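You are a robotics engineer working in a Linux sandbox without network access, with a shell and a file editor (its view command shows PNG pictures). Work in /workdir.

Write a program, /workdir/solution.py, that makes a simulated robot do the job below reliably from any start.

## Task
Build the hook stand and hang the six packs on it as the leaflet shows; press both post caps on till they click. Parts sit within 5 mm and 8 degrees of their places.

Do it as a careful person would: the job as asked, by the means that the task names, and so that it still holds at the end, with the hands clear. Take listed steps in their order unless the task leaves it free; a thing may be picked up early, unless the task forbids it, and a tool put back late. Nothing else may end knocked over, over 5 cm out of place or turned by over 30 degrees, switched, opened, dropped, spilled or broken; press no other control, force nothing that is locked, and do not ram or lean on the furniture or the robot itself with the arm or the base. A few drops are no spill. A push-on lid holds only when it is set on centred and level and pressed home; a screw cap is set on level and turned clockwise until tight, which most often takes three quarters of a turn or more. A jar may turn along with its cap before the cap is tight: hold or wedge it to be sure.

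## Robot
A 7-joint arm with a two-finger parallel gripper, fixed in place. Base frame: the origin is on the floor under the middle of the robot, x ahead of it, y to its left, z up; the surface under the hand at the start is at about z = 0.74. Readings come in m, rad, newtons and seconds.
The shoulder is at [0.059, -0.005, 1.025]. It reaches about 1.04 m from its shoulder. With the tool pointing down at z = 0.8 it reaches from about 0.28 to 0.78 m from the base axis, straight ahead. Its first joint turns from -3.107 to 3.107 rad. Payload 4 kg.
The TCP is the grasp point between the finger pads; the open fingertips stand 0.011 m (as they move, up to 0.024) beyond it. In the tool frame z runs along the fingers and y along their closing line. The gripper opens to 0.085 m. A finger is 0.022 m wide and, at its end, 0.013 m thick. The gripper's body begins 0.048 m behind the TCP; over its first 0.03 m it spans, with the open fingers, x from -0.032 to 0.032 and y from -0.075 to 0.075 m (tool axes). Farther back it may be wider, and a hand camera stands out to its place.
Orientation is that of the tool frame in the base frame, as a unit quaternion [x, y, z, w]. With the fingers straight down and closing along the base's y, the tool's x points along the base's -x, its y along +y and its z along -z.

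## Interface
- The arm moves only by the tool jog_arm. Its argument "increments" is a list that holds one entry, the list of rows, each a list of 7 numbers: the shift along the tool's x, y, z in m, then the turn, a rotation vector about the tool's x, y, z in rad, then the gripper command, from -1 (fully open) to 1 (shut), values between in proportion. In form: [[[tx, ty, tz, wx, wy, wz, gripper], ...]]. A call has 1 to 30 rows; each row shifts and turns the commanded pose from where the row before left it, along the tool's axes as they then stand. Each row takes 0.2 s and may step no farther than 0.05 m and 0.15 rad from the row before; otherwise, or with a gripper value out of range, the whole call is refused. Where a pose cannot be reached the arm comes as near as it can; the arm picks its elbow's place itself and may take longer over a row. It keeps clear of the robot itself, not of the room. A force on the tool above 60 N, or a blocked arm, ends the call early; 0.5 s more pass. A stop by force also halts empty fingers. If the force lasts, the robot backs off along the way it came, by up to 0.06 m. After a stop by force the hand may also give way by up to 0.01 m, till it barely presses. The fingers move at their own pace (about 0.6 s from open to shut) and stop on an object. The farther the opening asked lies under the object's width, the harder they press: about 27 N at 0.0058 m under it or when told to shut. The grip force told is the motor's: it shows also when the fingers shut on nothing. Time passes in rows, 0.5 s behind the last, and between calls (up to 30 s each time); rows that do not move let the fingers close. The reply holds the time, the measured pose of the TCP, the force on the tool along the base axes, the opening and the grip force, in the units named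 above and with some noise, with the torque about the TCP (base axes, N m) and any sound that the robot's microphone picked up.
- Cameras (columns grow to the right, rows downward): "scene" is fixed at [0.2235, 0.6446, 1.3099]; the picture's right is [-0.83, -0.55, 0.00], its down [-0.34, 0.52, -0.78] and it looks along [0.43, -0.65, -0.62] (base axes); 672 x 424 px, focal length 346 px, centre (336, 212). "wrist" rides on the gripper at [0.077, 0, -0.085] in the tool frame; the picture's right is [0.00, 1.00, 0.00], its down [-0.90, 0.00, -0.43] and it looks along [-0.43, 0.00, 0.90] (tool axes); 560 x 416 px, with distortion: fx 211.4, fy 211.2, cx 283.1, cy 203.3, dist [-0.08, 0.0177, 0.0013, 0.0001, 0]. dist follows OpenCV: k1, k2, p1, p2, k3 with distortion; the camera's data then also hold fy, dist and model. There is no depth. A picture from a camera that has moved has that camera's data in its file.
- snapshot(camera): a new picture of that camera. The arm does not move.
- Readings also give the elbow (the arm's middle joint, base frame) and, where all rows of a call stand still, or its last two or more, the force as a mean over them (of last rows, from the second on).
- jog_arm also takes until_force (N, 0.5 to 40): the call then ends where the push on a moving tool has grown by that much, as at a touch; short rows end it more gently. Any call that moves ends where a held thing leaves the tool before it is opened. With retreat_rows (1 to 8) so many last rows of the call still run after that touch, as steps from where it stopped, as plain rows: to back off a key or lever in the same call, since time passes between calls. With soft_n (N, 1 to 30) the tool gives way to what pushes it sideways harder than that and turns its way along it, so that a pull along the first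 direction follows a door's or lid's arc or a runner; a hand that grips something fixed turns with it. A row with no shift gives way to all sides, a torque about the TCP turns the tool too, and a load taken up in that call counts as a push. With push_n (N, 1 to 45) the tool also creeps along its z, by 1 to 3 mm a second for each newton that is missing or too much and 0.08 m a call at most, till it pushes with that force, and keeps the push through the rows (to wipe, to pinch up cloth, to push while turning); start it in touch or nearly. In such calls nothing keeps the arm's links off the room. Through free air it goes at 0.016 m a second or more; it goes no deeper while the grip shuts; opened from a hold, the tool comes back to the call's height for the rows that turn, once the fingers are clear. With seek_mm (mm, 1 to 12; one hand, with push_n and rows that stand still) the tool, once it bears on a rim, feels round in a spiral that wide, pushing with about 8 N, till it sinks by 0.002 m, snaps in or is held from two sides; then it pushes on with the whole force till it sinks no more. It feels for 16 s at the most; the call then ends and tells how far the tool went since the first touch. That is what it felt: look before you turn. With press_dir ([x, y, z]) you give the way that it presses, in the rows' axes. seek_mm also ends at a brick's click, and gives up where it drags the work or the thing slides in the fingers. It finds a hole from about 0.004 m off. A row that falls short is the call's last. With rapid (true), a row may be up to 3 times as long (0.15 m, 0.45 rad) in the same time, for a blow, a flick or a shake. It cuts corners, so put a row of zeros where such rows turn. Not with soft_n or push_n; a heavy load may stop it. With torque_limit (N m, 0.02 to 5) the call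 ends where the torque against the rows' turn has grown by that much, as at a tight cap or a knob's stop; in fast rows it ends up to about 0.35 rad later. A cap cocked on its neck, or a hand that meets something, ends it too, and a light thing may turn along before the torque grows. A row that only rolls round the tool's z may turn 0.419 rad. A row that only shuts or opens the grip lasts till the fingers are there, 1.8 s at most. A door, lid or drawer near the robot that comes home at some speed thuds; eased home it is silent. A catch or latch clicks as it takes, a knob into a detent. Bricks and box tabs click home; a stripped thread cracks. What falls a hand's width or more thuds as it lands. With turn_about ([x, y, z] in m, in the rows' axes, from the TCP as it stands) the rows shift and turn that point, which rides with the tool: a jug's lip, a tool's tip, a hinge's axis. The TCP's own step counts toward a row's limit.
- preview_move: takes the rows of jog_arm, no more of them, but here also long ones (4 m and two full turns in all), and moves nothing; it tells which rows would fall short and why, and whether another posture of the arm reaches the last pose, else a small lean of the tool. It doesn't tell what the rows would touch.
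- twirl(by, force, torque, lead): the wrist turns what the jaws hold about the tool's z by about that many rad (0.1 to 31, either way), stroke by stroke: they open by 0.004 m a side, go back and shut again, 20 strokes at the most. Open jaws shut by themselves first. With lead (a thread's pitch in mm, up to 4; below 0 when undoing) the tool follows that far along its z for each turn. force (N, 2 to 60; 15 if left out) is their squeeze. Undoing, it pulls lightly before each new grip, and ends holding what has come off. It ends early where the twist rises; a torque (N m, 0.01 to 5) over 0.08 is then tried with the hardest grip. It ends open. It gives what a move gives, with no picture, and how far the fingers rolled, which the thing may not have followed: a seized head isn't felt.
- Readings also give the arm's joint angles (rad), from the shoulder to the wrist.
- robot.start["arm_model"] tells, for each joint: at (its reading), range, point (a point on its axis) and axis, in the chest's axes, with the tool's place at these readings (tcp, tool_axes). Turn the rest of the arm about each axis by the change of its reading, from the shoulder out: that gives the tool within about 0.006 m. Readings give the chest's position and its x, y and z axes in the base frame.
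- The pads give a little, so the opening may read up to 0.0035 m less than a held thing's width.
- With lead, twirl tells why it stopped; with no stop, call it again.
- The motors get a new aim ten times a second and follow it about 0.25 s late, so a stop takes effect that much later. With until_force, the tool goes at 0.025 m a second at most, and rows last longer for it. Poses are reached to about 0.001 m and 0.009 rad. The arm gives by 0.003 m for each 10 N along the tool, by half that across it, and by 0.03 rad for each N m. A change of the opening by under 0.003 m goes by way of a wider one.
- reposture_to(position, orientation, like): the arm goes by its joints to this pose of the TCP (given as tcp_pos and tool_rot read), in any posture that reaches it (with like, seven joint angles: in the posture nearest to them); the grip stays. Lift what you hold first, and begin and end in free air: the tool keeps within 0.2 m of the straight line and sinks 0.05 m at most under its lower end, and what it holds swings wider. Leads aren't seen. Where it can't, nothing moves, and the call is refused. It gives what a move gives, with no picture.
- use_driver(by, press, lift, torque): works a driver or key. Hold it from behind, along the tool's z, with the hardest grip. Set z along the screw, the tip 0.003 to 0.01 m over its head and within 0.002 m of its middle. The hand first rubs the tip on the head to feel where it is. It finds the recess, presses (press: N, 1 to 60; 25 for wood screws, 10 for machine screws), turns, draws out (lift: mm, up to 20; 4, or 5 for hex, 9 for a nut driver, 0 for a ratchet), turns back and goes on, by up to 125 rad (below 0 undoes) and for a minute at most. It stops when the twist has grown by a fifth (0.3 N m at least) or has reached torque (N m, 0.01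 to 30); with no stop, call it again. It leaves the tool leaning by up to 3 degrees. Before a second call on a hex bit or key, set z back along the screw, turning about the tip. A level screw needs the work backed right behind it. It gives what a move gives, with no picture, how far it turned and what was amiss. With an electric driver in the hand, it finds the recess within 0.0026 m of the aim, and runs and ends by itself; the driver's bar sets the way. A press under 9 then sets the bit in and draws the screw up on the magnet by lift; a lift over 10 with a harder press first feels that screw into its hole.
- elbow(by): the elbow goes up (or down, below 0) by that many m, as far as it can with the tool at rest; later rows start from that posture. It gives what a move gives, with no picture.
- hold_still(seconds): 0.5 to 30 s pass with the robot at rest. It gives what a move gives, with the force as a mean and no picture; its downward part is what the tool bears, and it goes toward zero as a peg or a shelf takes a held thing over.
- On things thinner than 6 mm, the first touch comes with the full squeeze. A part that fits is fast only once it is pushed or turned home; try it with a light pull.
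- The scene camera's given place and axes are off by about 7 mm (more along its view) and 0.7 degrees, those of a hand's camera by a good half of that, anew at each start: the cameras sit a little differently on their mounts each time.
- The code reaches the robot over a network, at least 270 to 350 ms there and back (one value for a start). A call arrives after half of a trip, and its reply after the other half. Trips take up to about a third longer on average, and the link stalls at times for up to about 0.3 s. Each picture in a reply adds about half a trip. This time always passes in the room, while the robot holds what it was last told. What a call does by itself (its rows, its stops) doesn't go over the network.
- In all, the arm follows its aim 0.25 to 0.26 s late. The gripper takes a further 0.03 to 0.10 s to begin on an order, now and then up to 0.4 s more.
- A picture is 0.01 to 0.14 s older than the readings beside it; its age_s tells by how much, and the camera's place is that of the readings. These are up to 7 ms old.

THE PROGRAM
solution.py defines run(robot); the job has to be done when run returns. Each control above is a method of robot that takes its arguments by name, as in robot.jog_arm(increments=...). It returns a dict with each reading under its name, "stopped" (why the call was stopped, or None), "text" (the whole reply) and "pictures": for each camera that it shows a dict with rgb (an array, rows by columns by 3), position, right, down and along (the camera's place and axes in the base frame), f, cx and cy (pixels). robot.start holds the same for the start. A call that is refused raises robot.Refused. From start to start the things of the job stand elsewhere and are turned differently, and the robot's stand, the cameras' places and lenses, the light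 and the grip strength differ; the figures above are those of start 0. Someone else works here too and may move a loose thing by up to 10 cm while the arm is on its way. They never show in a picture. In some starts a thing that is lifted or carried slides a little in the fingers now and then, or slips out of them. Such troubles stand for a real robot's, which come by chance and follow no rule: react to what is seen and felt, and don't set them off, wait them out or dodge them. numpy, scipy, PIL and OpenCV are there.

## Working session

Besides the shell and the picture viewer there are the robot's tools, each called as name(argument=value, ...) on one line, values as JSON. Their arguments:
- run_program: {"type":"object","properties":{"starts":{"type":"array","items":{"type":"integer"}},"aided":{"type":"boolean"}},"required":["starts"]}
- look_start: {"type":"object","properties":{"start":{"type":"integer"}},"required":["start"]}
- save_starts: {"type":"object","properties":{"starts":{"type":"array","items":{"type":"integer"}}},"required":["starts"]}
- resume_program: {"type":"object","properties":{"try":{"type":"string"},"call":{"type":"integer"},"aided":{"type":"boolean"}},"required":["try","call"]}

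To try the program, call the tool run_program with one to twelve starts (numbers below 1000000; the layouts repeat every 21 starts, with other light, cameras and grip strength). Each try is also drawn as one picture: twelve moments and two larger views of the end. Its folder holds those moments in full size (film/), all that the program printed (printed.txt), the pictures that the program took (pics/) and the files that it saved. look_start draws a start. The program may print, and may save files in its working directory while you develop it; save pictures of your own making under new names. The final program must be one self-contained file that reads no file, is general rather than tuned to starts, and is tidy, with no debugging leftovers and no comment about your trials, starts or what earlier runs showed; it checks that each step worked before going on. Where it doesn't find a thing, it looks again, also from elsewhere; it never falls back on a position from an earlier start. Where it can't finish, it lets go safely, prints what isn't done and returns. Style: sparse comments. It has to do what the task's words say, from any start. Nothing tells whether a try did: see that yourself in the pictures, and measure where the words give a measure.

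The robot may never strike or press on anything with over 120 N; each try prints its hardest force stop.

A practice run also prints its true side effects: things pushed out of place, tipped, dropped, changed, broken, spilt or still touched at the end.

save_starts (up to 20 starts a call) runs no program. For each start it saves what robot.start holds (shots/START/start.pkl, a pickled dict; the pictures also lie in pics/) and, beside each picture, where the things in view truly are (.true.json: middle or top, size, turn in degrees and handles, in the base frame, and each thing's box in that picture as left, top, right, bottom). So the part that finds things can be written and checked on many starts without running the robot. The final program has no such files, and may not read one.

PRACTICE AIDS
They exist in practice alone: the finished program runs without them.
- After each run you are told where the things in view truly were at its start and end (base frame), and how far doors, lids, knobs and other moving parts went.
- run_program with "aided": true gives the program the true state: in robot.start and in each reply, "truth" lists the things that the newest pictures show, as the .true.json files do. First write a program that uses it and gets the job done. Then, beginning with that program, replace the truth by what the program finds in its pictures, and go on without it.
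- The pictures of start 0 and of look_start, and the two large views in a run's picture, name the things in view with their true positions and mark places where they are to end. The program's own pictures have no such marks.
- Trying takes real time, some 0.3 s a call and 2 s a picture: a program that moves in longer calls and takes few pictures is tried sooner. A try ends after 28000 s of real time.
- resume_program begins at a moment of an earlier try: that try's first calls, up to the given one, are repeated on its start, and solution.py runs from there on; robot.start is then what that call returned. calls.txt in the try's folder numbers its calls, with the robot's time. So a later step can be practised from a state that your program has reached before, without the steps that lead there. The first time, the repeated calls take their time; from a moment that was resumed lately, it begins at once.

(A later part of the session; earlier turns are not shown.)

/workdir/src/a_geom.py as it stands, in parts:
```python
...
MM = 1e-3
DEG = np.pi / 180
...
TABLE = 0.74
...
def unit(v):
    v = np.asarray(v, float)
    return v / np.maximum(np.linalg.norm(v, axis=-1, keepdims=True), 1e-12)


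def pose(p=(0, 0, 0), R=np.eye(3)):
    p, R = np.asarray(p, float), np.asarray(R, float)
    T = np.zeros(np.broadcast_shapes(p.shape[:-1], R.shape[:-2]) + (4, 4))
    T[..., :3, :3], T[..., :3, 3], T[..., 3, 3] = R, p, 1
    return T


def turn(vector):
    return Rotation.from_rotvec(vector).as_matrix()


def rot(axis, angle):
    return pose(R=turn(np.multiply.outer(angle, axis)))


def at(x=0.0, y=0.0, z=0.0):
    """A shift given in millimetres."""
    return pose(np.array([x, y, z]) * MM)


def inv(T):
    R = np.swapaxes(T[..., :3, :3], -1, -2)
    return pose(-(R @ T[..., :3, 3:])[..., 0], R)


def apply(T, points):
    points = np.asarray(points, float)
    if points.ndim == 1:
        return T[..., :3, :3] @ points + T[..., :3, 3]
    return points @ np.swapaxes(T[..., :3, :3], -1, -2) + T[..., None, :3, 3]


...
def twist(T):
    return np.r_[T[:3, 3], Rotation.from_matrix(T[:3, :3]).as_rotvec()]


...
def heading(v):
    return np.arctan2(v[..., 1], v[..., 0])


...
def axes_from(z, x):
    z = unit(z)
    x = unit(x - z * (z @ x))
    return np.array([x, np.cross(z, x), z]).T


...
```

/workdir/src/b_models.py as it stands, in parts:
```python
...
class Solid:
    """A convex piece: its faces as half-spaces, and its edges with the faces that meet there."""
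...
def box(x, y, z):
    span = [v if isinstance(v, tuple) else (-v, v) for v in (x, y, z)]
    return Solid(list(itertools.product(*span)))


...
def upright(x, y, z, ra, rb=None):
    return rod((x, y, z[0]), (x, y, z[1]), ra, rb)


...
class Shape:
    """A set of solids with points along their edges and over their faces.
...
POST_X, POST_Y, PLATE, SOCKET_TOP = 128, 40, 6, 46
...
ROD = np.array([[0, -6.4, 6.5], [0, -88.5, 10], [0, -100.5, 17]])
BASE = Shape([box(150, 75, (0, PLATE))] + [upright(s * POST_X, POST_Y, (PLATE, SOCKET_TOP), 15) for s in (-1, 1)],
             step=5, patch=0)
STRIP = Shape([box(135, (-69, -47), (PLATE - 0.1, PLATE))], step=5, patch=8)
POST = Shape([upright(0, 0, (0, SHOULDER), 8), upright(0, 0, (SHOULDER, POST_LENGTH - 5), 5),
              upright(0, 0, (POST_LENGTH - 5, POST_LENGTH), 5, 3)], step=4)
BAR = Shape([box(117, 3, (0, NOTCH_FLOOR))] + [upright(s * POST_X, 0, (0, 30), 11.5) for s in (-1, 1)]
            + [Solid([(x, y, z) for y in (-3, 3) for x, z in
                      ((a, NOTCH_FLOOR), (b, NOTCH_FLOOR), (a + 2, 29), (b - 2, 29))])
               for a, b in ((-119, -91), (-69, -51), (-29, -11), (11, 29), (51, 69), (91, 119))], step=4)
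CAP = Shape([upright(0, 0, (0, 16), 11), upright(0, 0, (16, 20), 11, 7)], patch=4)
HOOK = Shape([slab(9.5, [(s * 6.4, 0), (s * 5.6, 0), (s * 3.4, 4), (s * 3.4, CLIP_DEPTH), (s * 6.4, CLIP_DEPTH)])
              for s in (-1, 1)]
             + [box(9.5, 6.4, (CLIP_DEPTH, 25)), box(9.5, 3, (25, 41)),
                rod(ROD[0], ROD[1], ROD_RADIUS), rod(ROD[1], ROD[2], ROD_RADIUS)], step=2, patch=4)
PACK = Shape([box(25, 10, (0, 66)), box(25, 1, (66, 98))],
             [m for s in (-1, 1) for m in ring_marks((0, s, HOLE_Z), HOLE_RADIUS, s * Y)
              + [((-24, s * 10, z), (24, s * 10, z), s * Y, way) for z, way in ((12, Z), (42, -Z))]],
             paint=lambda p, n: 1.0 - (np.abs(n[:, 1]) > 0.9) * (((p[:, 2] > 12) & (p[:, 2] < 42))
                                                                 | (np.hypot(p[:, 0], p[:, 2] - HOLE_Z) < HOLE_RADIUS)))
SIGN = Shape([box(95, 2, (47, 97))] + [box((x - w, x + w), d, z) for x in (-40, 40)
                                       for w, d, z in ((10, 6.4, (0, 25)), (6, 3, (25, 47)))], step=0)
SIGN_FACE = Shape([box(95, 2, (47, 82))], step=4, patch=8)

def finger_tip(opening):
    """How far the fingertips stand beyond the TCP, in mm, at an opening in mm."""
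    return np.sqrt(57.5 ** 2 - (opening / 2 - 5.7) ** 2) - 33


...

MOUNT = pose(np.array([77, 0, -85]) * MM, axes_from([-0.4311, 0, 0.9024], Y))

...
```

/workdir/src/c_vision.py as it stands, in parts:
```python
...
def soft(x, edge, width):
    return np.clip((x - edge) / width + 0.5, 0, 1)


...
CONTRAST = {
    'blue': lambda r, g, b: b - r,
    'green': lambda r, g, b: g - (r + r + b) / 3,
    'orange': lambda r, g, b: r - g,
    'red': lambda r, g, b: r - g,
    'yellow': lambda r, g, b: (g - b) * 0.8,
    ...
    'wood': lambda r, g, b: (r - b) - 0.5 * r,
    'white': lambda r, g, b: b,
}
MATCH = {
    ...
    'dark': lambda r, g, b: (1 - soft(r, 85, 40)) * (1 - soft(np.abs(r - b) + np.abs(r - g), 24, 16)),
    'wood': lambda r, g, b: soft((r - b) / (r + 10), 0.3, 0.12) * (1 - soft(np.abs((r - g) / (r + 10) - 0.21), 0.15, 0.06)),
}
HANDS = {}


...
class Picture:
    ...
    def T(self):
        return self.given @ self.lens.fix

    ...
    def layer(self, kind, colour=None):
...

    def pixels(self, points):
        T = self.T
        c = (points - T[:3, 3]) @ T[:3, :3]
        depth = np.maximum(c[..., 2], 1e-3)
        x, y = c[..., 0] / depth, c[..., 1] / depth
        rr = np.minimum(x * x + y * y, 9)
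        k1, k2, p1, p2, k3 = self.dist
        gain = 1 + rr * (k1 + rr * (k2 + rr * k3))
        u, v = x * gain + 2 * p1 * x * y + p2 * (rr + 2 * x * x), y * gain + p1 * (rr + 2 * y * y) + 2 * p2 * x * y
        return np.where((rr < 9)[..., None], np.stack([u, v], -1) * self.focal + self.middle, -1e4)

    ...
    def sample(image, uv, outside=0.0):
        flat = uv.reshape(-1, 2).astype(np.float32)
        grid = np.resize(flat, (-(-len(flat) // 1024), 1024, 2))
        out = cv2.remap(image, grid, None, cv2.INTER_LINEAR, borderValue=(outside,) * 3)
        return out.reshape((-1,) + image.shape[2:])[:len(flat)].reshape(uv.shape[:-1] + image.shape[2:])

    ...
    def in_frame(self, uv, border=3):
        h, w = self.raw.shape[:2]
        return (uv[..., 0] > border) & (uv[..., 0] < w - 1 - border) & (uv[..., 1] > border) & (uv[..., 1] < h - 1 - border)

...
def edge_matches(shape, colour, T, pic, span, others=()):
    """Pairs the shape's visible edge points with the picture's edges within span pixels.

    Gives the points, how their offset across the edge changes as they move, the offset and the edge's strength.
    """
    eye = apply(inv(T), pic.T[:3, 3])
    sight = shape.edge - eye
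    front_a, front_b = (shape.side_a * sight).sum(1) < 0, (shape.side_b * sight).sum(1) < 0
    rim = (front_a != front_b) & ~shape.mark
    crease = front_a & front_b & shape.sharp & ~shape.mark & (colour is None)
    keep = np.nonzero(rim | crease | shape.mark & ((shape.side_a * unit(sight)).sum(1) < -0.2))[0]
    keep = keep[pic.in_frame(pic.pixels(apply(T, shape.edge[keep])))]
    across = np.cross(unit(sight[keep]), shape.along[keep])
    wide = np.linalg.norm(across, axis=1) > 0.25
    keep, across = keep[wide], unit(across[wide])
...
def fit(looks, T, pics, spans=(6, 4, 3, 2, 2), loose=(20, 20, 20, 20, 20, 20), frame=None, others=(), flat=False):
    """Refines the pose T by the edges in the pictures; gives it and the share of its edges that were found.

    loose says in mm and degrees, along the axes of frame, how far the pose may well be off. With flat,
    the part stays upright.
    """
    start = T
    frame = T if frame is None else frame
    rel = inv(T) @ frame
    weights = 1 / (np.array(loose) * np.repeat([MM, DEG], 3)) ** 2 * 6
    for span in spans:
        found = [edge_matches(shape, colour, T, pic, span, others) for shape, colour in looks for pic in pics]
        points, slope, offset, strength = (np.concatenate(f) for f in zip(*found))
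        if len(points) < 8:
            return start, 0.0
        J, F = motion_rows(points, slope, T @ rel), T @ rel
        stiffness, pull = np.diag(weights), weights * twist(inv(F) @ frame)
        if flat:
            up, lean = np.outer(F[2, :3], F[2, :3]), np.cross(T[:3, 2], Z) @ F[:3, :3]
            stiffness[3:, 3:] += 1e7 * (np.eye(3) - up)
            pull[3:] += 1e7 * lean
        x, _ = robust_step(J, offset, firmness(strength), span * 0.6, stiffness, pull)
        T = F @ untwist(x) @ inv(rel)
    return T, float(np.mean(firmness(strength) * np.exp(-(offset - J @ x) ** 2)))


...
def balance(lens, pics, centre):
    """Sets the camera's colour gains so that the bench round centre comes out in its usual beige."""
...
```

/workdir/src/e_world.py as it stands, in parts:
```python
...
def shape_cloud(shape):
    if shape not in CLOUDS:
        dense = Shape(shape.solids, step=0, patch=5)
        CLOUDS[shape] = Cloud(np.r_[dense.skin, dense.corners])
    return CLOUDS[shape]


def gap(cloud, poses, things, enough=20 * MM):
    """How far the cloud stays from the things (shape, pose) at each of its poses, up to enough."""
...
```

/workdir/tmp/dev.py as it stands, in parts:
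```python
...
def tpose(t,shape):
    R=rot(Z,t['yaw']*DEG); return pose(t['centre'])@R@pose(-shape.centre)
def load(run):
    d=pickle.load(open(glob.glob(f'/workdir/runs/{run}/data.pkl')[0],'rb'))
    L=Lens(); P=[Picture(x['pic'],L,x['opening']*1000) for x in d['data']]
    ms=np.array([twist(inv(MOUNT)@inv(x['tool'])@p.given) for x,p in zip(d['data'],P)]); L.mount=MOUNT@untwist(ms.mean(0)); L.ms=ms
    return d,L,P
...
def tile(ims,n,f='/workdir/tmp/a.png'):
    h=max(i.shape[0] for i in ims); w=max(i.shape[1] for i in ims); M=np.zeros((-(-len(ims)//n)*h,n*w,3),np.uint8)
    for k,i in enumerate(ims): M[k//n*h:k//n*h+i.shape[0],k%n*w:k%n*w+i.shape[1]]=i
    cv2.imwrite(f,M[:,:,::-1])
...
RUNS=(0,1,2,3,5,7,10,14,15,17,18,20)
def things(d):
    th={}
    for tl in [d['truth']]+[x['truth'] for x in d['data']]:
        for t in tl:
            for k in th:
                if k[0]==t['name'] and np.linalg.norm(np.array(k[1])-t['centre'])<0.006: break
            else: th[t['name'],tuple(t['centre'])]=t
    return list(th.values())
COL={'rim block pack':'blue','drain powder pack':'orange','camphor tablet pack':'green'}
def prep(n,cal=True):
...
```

View /workdir/tmp/a.png

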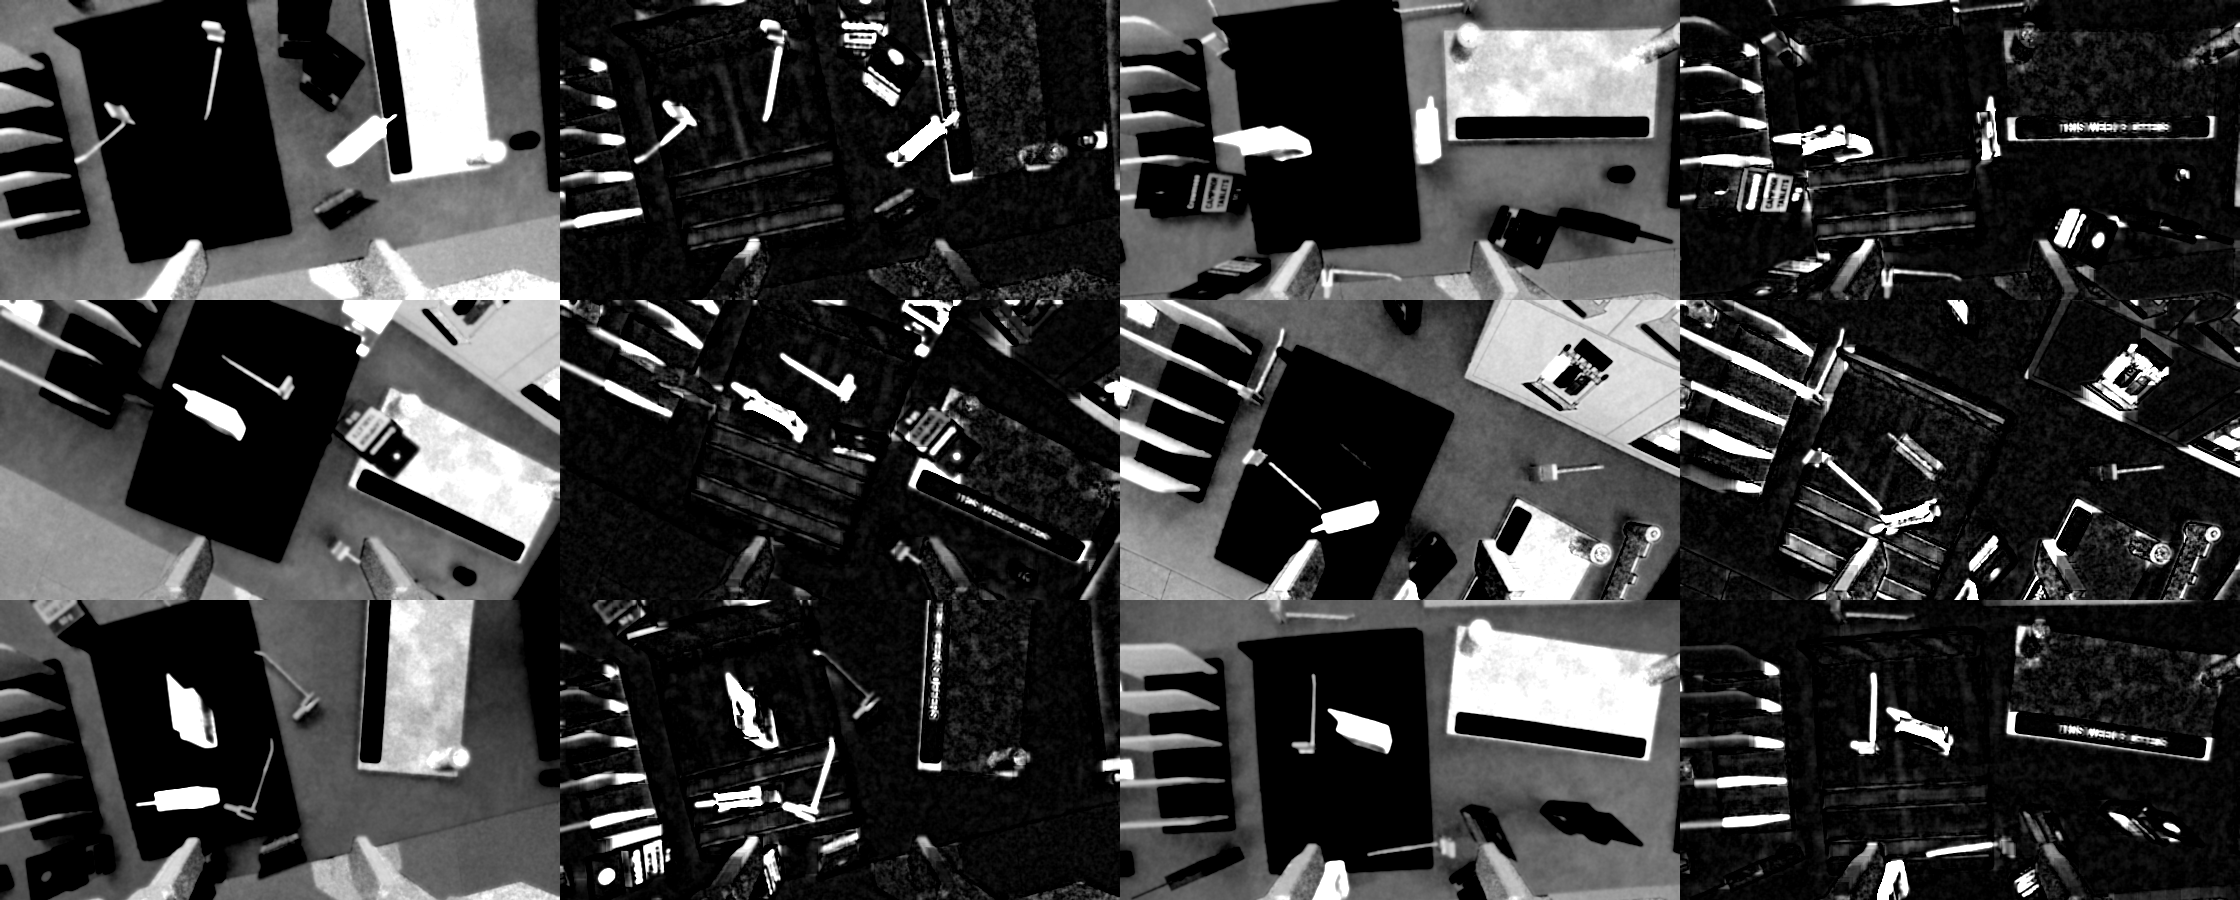

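```bash
cd /workdir; cat > tmp/t3.py <<'E'
exec(open('tmp/dev.py').read())
K=('display hook','stand post','post cap','header sign','notched bar','hook stand base')
for n in list(range(21))+[21,22,42]:
    th=[]
    for f in glob.glob(f'shots/{n}/pics/*.true.json')+glob.glob(f'runs/*_start{n}/pics/*.true.json'): th+=json.load(open(f))['things']
    if n in RUNS: th+=things(load(f'007_start{n}')[0])
    S=[t for t in th if t['name']=='header sign'][0]; B=[t for t in th if 'base' in t['name']][0]
    F=inv(rot(Z,round(S['yaw']/45)*45*DEG)); o={}
    for t in th:
        if t['name'] not in COL and t['name'] not in K[:3]+K[4:5]: o[t['name']]=f"{t['name'][-9:]} {(apply(F,t['centre'])*1000).round().astype(int)} y{t['yaw']-round(S['yaw']/45)*45:.0f}"+(f" {t['size']}" if t['name'] not in K else '')
    print(n,'; '.join(o[k] for k in sorted(o)))
ims=[]
for n in (5,15,14,1,20,17):
    d,L,P,th,B=prep(n); S=[t for t in th if t['name']=='header sign'][0]; F=rot(Z,round(S['yaw']/45)*45*DEG); b=apply(inv(F),B[:3,3])
    g=np.mgrid[1.0:0.2:-.0018,b[1]+.85:b[1]-.5:-.0018]; pts=apply(F,np.dstack([g[0],g[1],g[0]*0+TABLE+.004]))
    acc=0;ws=1e-12
    for p in P:
        uv=p.pixels(pts); w=p.in_frame(uv)*p.sample(p.clear,uv)*(unit(p.T[:3,3]-pts)[...,2]**40)
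        acc=acc+p.sample(p.raw*L.gain,uv)*w[...,None]; ws=ws+w
    ims.append(np.clip(acc/ws[...,None],0,255).astype(np.uint8))
tile(ims,2)
E
python3 tmp/t3.py
```

```text
0 ader sign [ 463 -218  801] y-1; tand base [509  39 763] y177
1 ader sign [ 490 -168  801] y-3; tand base [520 111 763] y-93; d leaflet [801 141 873] y-91 [0.42, 0.193, 0.265]; ost board [ 490 -173  757] y-93 [0.2, 0.32, 0.034]
2 ader sign [ 485 -210  801] y0; tand base [550  70 763] y-95
3 ader sign [ 535 -260  801] y0; tand base [600  17 763] y-86
4 ader sign [ 495 -166  801] y1; tand base [530 125 763] y-90
5 ader sign [ 568 -221  801] y-6; tand base [530  66 763] y-182
6 ader sign [ 535 -210  801] y0; tand base [593  59 763] y-91
7 ader sign [ 435 -210  801] y0; tand base [462  87 763] y-88
8 ader sign [ 435 -160  801] y0; tand base [440 121 763] y-67
9 ader sign [ 472 -112  801] y-1; tand base [548 154 763] y-91
10 ader sign [ 535 -260  801] y0; tand base [457   9 763] y95
11 ader sign [ 554 -165  801] y-4; tand base [605 129 763] y-93
12 ader sign [ 435 -210  801] y0; tand base [519  65 763] y-77
13 ader sign [ 444 -112  801] y1; tand base [505 180 763] y-88
14 ader sign [ 548 -208  801] y0; tand base [555  56 763] y164; ack board [535 377 764] y-90 [0.23, 0.32, 0.048]; f divider [460 597 775] y0 [0.005, 0.111, 0.055]
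15 ader sign [ 535 -110  801] y0; tand base [615 187 763] y-98; ack board [535 477 764] y-90 [0.23, 0.32, 0.048]; ost board [ 535 -115  757] y-90 [0.2, 0.32, 0.034]
16 ader sign [ 429 -211  801] y-3; tand base [473  77 763] y-92
17 ader sign [ 535 -260  801] y0; tand base [486  82 763] y-179
18 ader sign [ 435 -160  801] y0; tand base [470 136 763] y-92
19 ader sign [488 -61 801] y-2; tand base [546 219 763] y-96
20 ader sign [ 426 -163  801] y-3; tand base [506 128 763] y-99
21 ader sign [ 463 -218  801] y-1; tand base [509  39 763] y177
22 ader sign [ 490 -168  801] y-3; tand base [520 111 763] y-93
42 ader sign [ 463 -218  801] y-1; tand base [509  39 763] y177
```

View /workdir/tmp/a.png

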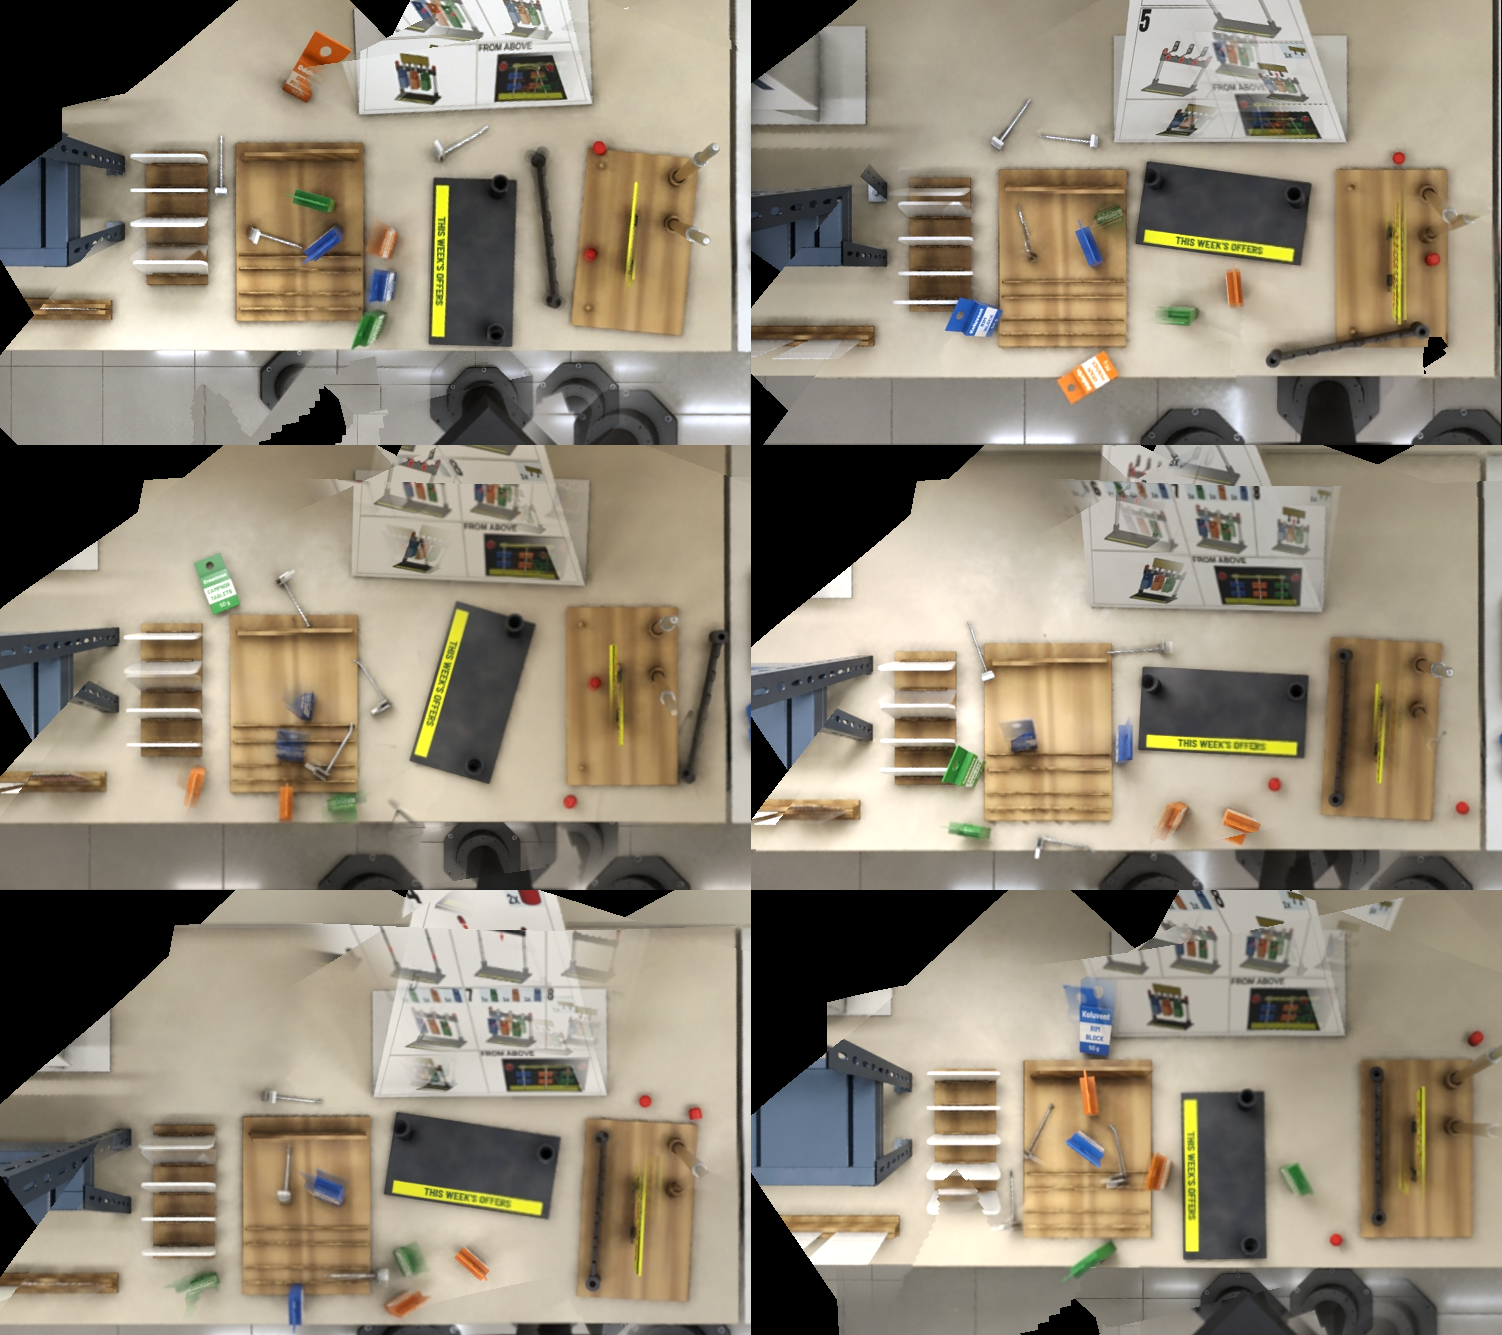

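```bash
cd /workdir
cat > tmp/t3.py <<'E'
exec(open('tmp/dev.py').read())
d,L,P,th,B=prep(15)
Tt=pose([.535,.477,TABLE]); ims=[]
def ortho(p,F,a,b,s):
    g=np.mgrid[a[0]:a[1]:s*np.sign(a[1]-a[0]),b[0]:b[1]:s*np.sign(b[1]-b[0])]; pts=apply(F,np.dstack([g[0],g[1],g[0]*0])*MM)
    im=np.clip(p.sample(p.raw*L.gain,p.pixels(pts)),0,255).astype(np.uint8)
    for v in range(-400,400,20):
        i=int((v-a[0])/s*np.sign(a[1]-a[0])); j=int((v-b[0])/s*np.sign(b[1]-b[0]))
        if 0<=i<im.shape[0]: im[i,:14 if v%100==0 else 6]=(255,0,0)
        if 0<=j<im.shape[1]: im[:14 if v%100==0 else 6,j]=(255,0,0)
    return im
for k in (3,5): ims.append(ortho(P[k],Tt@at(z=12),(180,-180),(300,-130),.66))
Tp=pose([.535,-.115,TABLE])
ims.append(ortho(P[-1],Tp@at(z=8),(180,-180),(130,-300),.66))
d,L,P,th,B=prep(14);Tt=pose([.535,.377,TABLE])
for k in (3,4): ims.append(ortho(P[k],Tt@at(z=48),(180,-180),(300,-130),.66))
d,L,P,th,B=prep(5); ims.append(cv2.resize(P[-2].raw[20:290,200:520],None,fx=2,fy=2,interpolation=cv2.INTER_CUBIC))
tile(ims,3)
E
python3 tmp/t3.py
```

```text
(no output)
```

View /workdir/tmp/a.png

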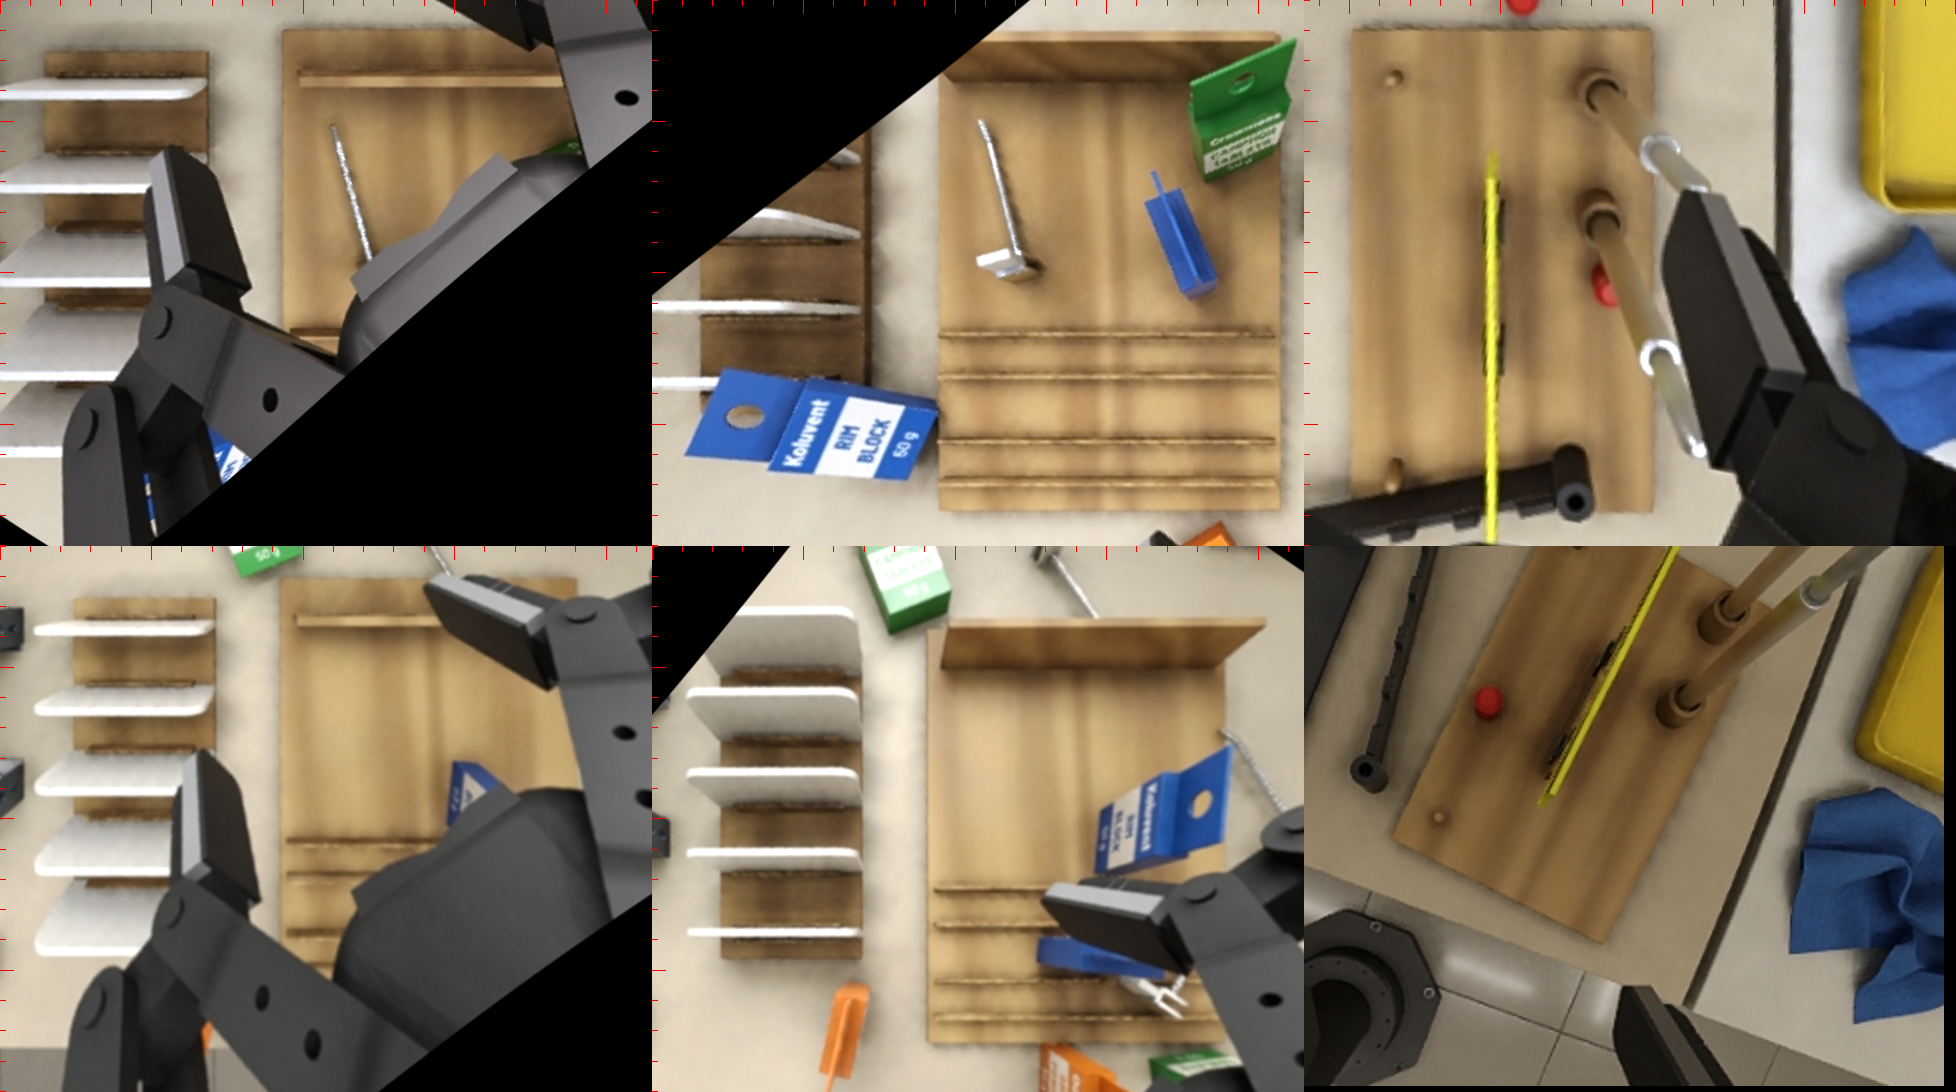

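```bash
cd /workdir; python3 - <<'E'
s=open('src/b_models.py').read()
s=s.replace('''

def finger_tip(''','''
PLATE_FACE = Shape([box(150, (-45, 75), (0, PLATE))], step=0, patch=14)
SIGN_BAND = Shape([box(95, 2, (82, 97))], step=0, patch=8)


def bulk(*solids):
    return Shape(solids, step=0, patch=0)


TRAY_FACE = Shape([box(160, 115, (0, 8))], step=8, patch=25)
TRAY = bulk(box(160, 115, (0, 8)), box((127, 133), 106, (8, 48)), *[box((x - 2, x + 2), 110, (8, 12)) for x in (-41, -68, -111, -139)])
RACK = bulk(box((-95, 145), (165, 275), (0, 12)), *[box((x - 4, x + 4), (163, 277), (8, 64)) for x in range(-75, 126, 50)])
SHELVES = bulk(box((-75, 160), (310, 800), (0, 450)), box((-175, -75), (335, 800), (0, 300)), box((230, 450), (345, 800), (0, 300)))
NEXT_BENCH = bulk(box((-220, 700), (-1500, -830), (0, 70)))
BOARD_FACE = Shape([box(160, 100, (0, 8))], step=8, patch=25)
HOLDERS = [at(x, -62, 8) for x in (40, 120)]
BOARD = bulk(box(160, 100, (0, 8)), box(62, (2, 8), (8, 34)), *[upright(x, 70, (8, 34), 5) for x in (-128, 128)],
             *[upright(x, -62, (8, 34), 13) for x in (40, 120)])
SHEET = Shape([Solid([(x + d, y, z) for y in (-210, 210) for x, z in ((0, 0), (125.5, 269)) for d in (0, 2)])], step=10, patch=30)
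LEAFLET = bulk(Solid([(x, y, z) for y in (-212, 212) for x, z in ((-3, 0), (123, 272), (195, 0))]))
GROUND = bulk(box(3000, 3000, (-100, 0)))


def finger_tip(''')
s=s.replace("axes_from([-0.4311, 0, 0.9024], Y))","axes_from([-0.4303, 0, 0.9027], Y))").replace("np.array([77, 0, -85])","np.array([77, 0, -84.6])")
open('src/b_models.py','w').write(s)
s=open('src/c_vision.py').read()
s=s.replace("""    'white': lambda r, g, b: b,
""","""    'paper': lambda r, g, b: 2 * (b - 0.84 * r),
""")
s=s.replace("""0.15, 0.06)),
}""","""0.15, 0.06)),
    'paper': lambda r, g, b: soft(b / (r + 1), 0.91, 0.05) * soft(g, 95, 40),
}""")
s=s.replace('''    def pixels(self, points):''','''    def chrome(self):
        """Bare metal mirrors the ceiling, so it shows as narrow streaks that are bluer than the bench."""
        r, g, b = np.moveaxis(cv2.GaussianBlur(self.raw * self.lens.gain, (0, 0), 0.7), 2, 0)
        blue = (b + 8) / (0.6 * r + 0.4 * g + 8)
        width = int(np.clip(self.focal[0] * 0.011 / (self.T[2, 3] - TABLE), 4, 20)) * 2 + 1
        around = cv2.morphologyEx(blue, cv2.MORPH_OPEN, np.ones((width, width), np.uint8))
        return soft(blue - around, 0.03 + 0.3 * np.maximum(0.86 - around, 0), 0.04) * soft(blue, 0.72, 0.1) * soft(g, 70, 40)

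    def evidence(self, colour):
        """From 1 where a pixel has the colour to -1 where it has not; 0 where something may stand in front."""
        if colour not in self.cache:
            match = self.chrome() if colour == 'chrome' else self.layer('match', colour)
            vivid = np.maximum.reduce([self.layer('match', c) for c in VIVID if c != colour])
            self.cache[colour] = (2 * match - 1) * self.clear * (1 - cv2.dilate(vivid, np.ones((3, 3))) * (1 - match * (colour in VIVID)))
        return self.cache[colour]

    def pixels(self, points):''')
s=s.replace("HANDS = {}\n","VIVID = ('blue', 'green', 'orange', 'red', 'yellow')\nHANDS = {}\n")
s=s.replace("found = [edge_matches(shape, colour, T, pic, span, others) for shape, colour in looks for pic in pics]","found = [edge_matches(shape, colour, T, pic, span, others) for shape, colour in looks for pic in pics]")
s=s.replace('''    eye = apply(inv(T), pic.T[:3, 3])
    sight = shape.edge - eye''','''    colour = colour if colour in CONTRAST else None
    eye = apply(inv(T), pic.T[:3, 3])
    sight = shape.edge - eye''')
open('src/c_vision.py','w').write(s)
E
cat > src/c_x_find.py <<'E'


# ---------------------------------------------------------------- finding things

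def tilted(axis, *degrees):
    return [rot(axis, d * DEG) for d in degrees]


class Kind:
    """A sort of thing: its body, its outlines and coloured areas, and the ways in which it may rest."""

    def __init__(self, name, body, edges, areas=None, rests=(np.eye(4),), twins=(), turns=24, flat=False, spots=None):
        self.name, self.body, self.edges, self.rests, self.turns, self.flat = name, body, edges, rests, turns, flat
        self.twins = [np.eye(4), *twins]
        self.areas = []
        for shape, colour in areas or edges:
            shown = np.nonzero(shape.tint > 0)[0]
            some = shown[::len(shown) // 130 + 1]
            self.areas.append((shape.skin[some], shape.skin_area[some] * shape.tint[some, None] * len(shown) / len(some), colour))
        self.spots = self.areas[0][0][::len(self.areas[0][0]) // 20 + 1] if spots is None else np.array(spots) * MM


HALF_TURN = [rot(Z, np.pi)]
KINDS = {kind.name: kind for kind in [
    Kind('base', BASE, [(BASE, 'dark'), (STRIP, 'yellow')], [(STRIP, 'yellow'), (PLATE_FACE, 'dark')], turns=48, flat=True),
    Kind('tray', TRAY, [(TRAY_FACE, 'wood')], twins=HALF_TURN, flat=True),
    Kind('board', BOARD, [(BOARD_FACE, 'wood')], twins=HALF_TURN, flat=True),
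    Kind('leaflet', LEAFLET, [(SHEET, 'paper')], flat=True),
    Kind('post', POST, [(POST, 'chrome')], rests=tilted(X, 0, 90), turns=48,
         spots=[(0, 0, z) for z in range(5, 190, 12)]),
    Kind('bar', BAR, [(BAR, 'dark')], rests=tilted(X, 0, 90, 180), twins=HALF_TURN, turns=72,
         spots=[(x, 0, z) for x in np.linspace(-128, 128, 11) for z in (8, 20)]),
    Kind('cap', CAP, [(CAP, 'red')], rests=tilted(X, 0, 90), turns=4),
    Kind('hook', HOOK, [(HOOK, 'chrome')], rests=[rot(X, 0.06)] + tilted(Y, 90, -90), turns=48,
         spots=[ROD[0] + s * (ROD[1] - ROD[0]) for s in np.linspace(0.1, 1, 11)] + [(ROD[1] + ROD[2]) / 2]
         + [(x, 0, z) for x in (-5, 5) for z in (22, 36)]),
    Kind('sign', SIGN, [(SIGN_FACE, 'yellow')], [(SIGN_FACE, 'yellow'), (SIGN_BAND, 'dark')], tilted(X, 0, 90), HALF_TURN, 36),
    *[Kind(colour, PACK, [(PACK, colour)], rests=tilted(X, 0, 25, 50, 90) + tilted(Y, 90), twins=HALF_TURN, turns=16)
      for colour in ('blue', 'orange', 'green')]]}
RANDOM = np.random.default_rng(0)


def cover(kind, poses, pics, masks):
    """How well the kind's colours fill its outline in the pictures, at each pose; about 1 at best."""
    score, whole = np.zeros(len(poses)), 0.0
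    for (points, areas, colour), (pic, mask) in itertools.product(kind.areas, zip(pics, masks)):
        eye = apply(inv(poses), pic.T[:3, 3]) - kind.body.centre
        far = np.linalg.norm(eye, axis=1, keepdims=True)
        shown = np.maximum(eye @ areas.T - (areas * (points - kind.body.centre)).sum(1), 0) / far ** 2
        uv = pic.pixels(apply(poses, points))
        score += (shown * pic.sample(pic.evidence(colour) * mask, uv)).sum(1)
        whole += (shown[0] * pic.sample(pic.clear, uv[0])).sum() + 0.05 * shown[0].sum()
    return score / whole


def polish(kind, T, pics, masks, spread=1.0):
    """Jiggles the pose T towards the best cover."""
    centre = pose(kind.body.centre)
    lean = 0 if kind.flat else min(0.2, 0.008 / kind.body.radius)
    sigma = np.array([0.006, 0.006, 0 if kind.flat else 0.005, lean, lean, min(0.2, 0.012 / kind.body.radius)]) * spread
    T = T @ centre
    for _ in range(5):
        x = RANDOM.normal(size=(90, 6)) * sigma
        x[0] = 0
        poses = pose(T[:3, 3] + x[:, :3], turn(x[:, 3:]) @ T[:3, :3]) @ inv(centre)
        sunk = np.maximum(TABLE - 1 * MM - apply(poses, kind.body.corners)[:, :, 2].min(1), 0)
        poses[:, 2, 3] += sunk
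        x[:, 2] += sunk
        best = x[np.argsort(-cover(kind, poses, pics, masks))[:10]]
        T = pose(T[:3, 3] + best.mean(0)[:3], turn(best.mean(0)[3:]) @ T[:3, :3])
        sigma = 0.35 * sigma + 0.55 * best.std(0) * (sigma > 0)
    return T @ inv(centre)


def cover_masks(pics, things):
    """For each picture, 0 where the things (shape, pose) show."""
    masks = [np.ones(pic.raw.shape[:2], np.float32) for pic in pics]
    for (pic, mask), (shape, T) in itertools.product(zip(pics, masks), things):
        for solid in shape.solids:
            uv = pic.pixels(apply(T, solid.corners))
            if np.abs(uv).max() < 2000:
                outline = cv2.convexHull(uv.round().astype(np.int32))
                cv2.fillConvexPoly(mask, outline, 0)
                cv2.polylines(mask, [outline], True, 0, 2)
    return masks


class Area:
    """A rectangle of the bench, x by y in the frame F, as a grid of cells."""

    def __init__(self, F, x, y, cell=3 * MM):
        self.F, self.cell, self.corner = F, cell, np.array([x[0], y[0]])
        self.size = tuple(int(np.ceil((b - a) / cell / 8)) * 8 for a, b in (x, y))

    def point(self, i, j, height=0.0):
        x, y, z = np.broadcast_arrays(self.corner[0] + i * self.cell, self.corner[1] + j * self.cell, height)
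        p = np.stack([x, y, z], -1)
        return p @ self.F[:3, :3].T + [*self.F[:2, 3], TABLE]

    def level(self, height, pics, images):
        """The mean of what the images show at that height over each cell; near pictures count more."""
        total, weight = 0.0, 0.5
        coarse = self.point(*np.mgrid[-4.5:self.size[0] + 4:8, -4.5:self.size[1] + 4:8], height)
        for pic, image in zip(pics, images):
            near = 1 / np.linalg.norm(coarse - pic.T[:3, 3], axis=2, keepdims=True)
            maps = cv2.resize(np.dstack([pic.pixels(coarse), near]).astype(np.float32), None, fx=8, fy=8)[8:-8, 8:-8]
            uv = np.ascontiguousarray(maps[..., :2])
            total = total + maps[..., 2] * cv2.remap(image, uv, None, cv2.INTER_LINEAR)
            weight = weight + maps[..., 2] * cv2.remap(pic.clear, uv, None, cv2.INTER_LINEAR)
        return total / weight


HEIGHTS = np.array([4, 9, 14, 20, 27, 36, 47, 60, 75, 92, 120, 160, 210]) * MM


def guesses(kind, area, pics, masks, count):
    """Resting poses at which the kind's colour shows, the likeliest first."""
    images = [pic.evidence(kind.areas[0][2]) * mask for pic, mask in zip(pics, masks)]
    levels, tried, rim = {}, [], int(kind.body.radius / area.cell) + 2
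    best, which = np.full(area.size, -9, np.float32), np.zeros(area.size, int)
    for rest, lift, k in itertools.product(kind.rests, (0,) if kind.flat else (0, 8 * MM), range(kind.turns)):
        upright_rest = rest[2, 2] > 0.9999
        if k >= kind.turns / (len(kind.twins) if upright_rest else 1) or k and upright_rest and kind.name in ('post', 'cap'):
            continue
        T = rot(Z, k * 2 * np.pi / kind.turns) @ rest @ pose(-kind.body.centre)
        T[2, 3] += lift - apply(T, kind.body.corners)[:, 2].min()
        total = np.zeros(area.size, np.float32)
        for x, y, z in apply(T, kind.spots):
            h, i, j = np.abs(HEIGHTS - z).argmin(), rim + round(x / area.cell), rim + round(y / area.cell)
            if h not in levels:
                levels[h] = np.pad(cv2.GaussianBlur(area.level(HEIGHTS[h], pics, images), (0, 0), 0.7), rim, constant_values=-0.3)
            total += levels[h][i:i + area.size[0], j:j + area.size[1]]
        which[total > best * len(kind.spots)] = len(tried)
        np.maximum(best, total / len(kind.spots), out=best)
        tried.append(T)
    reach = int(min(kind.body.radius * 0.4, 0.03) / area.cell)
    peaks = np.argwhere((best == ndimage.maximum_filter(best, 2 * reach + 1)) & (best > -0.4))
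    peaks = peaks[np.argsort(-best[tuple(peaks.T)])[:count]]
    return [pose(area.point(i, j), area.F[:3, :3]) @ tried[which[i, j]] for i, j in peaks]


def facing(pics, point, count):
    """The nearest few pictures that show the point."""
    shown = [pic for pic in pics if pic.sample(pic.clear, pic.pixels(point[None]))[0] > 0.5]
    return sorted(shown, key=lambda pic: np.linalg.norm(pic.T[:3, 3] - point))[:count]


def refine(kind, T, pics, others=(), spread=1.0):
    """The best pose near T and a mark for it from 0 to 1."""
    pics = facing(pics, apply(T, kind.body.centre), 5)
    if not pics:
        return T, 0.0
    masks = cover_masks(pics, others)
    if spread:
        T = polish(kind, T, pics, masks, spread)
    loose = (10, 10, 0.5, 10, 10, 10) if kind.flat else (6, 6, 6, 10, 10, 10)
    T, share = fit(kind.edges, T, pics, (4, 3, 2, 2), loose, others=others, flat=kind.flat)
    return T, share * soft(cover(kind, T[None], pics, masks)[0], 0.15, 1.1)


def search(kind, area, pics, others=(), count=1, tries=5):
    """Up to count things of the kind as (pose, mark), the surest first."""
    found = [refine(kind, T, pics, others) for T in guesses(kind, area, pics, cover_masks(pics, others), tries)]
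    kept = []
    for T, mark in sorted(found, key=lambda f: -f[1]):
        if all(gap(shape_cloud(kind.body), T[None], [(kind.body, other)])[0] > -1.5 * MM for other, _ in kept):
            kept.append((T, mark))
    return kept[:count]
E
cat > tmp/t3.py <<'E'
exec(open('tmp/dev.py').read())
for n in RUNS:
    d,L,P=load(f'007_start{n}'); th=things(d); t0=time.time()
    balance(L,P[:3],np.array([.5,0,TABLE])); g0=L.gain.copy()
    A=Area(np.eye(4),(0.05,.8),(-.65,.7),5*MM)
    (B,m),=search(KINDS['base'],A,P[:3],tries=3); t1=time.time()
    balance(L,P[:3],B[:3,3])
    Bt=[tpose(t,BASE) for t in th if 'base' in t['name']][0]
    A=Area(pose(B[:3,3]),(-.5,.4),(-.5,.55),8*MM)
    f=search(KINDS['tray'],A,P[:3],count=2,tries=4)
    print(n,(g0/L.gain).round(2),(twist(inv(Bt)@B)*np.repeat([1000,1/DEG],3)).round(1),round(m,2),round(t1-t0,1),round(time.time()-t1,1),[(apply(inv(pose(B[:3,3])),T[:3,3])[:2].round(3),round(heading(T[:3,0])/DEG),round(m,2)) for T,m in f])
E
python3 tmp/t3.py
```

```text
0 [1. 1. 1.] [-5.7  0.2  0.2  0.   0.   0.5] 0.57 0.9 0.6 [(array([-0.026,  0.342]), 0, np.float64(0.55))]
1 [1.06 1.06 1.07] [-2.4  1.  -0.2  0.  -0.  -0.1] 0.53 0.8 0.6 [(array([-0.04 ,  0.311]), 0, np.float64(0.28))]
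2 [0.99 0.99 0.99] [ 7.  -0.9  0.1  0.   0.  -0.3] 0.51 0.7 0.6 [(array([-0.065,  0.309]), 0, np.float64(0.62)), (array([-0.063, -0.299]), 0, np.float64(0.56))]
3 [0.98 0.98 0.97] [ 0.8  4.2  0.  -0.   0.  -0.7] 0.72 0.7 0.4 [(array([ 0.161, -0.256]), 45, np.float64(0.42)), (array([-0.332,  0.162]), 141, np.float64(0.35))]
5 [1.12 1.08 1.  ] [ 0.1 -1.4  0.   0.  -0.   0.4] 0.92 0.6 0.4 [(array([-0.181,  0.257]), 45, np.float64(0.83)), (array([ 0.242, -0.193]), 39, np.float64(0.54))]
7 [0.88 0.89 0.92] [ 1.2  0.3 -0.1 -0.  -0.   0.5] 0.77 0.5 0.4 [(array([0.186, 0.227]), 135, np.float64(0.7)), (array([-0.221, -0.184]), 135, np.float64(0.57))]
10 [1. 1. 1.] [-4.2 -4.   0.1 -0.   0.  -0.2] 0.84 0.6 0.5 [(array([0.078, 0.318]), 0, np.float64(0.57)), (array([ 0.073, -0.29 ]), 0, np.float64(0.39))]
14 [1.02 1.02 1.03] [-1.4 -5.1 -0.5  0.  -0.  -0.1] 0.55 0.9 0.6 [(array([-0.029,  0.321]), 1, np.float64(0.48)), (array([-0.006, -0.283]), 0, np.float64(0.45))]
15 [1.01 1.01 1.02] [-4.2 -0.   0.2 -0.  -0.   1.8] 0.39 0.7 0.6 [(array([-0.085,  0.283]), 1, np.float64(0.44)), (array([-0.089, -0.355]), 42, np.float64(0.06))]
17 [1.04 1.05 1.07] [-5.8 -3.7  0.1 -0.   0.  -0.3] 0.68 0.6 0.4 [(array([-0.142,  0.207]), 45, np.float64(0.61))]
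18 [1. 1. 1.] [ 1.   4.1 -0.1 -0.   0.  -0.5] 0.77 0.7 0.6 [(array([-0.034,  0.293]), -1, np.float64(0.64)), (array([-0.037, -0.315]), 0, np.float64(0.51))]
20 [1. 1. 1.] [-1.3 -3.9  0.2 -0.   0.   0.1] 0.78 0.7 0.6 [(array([-0.072,  0.297]), 0, np.float64(0.76)), (array([-0.08, -0.31]), -3, np.float64(0.44))]
```

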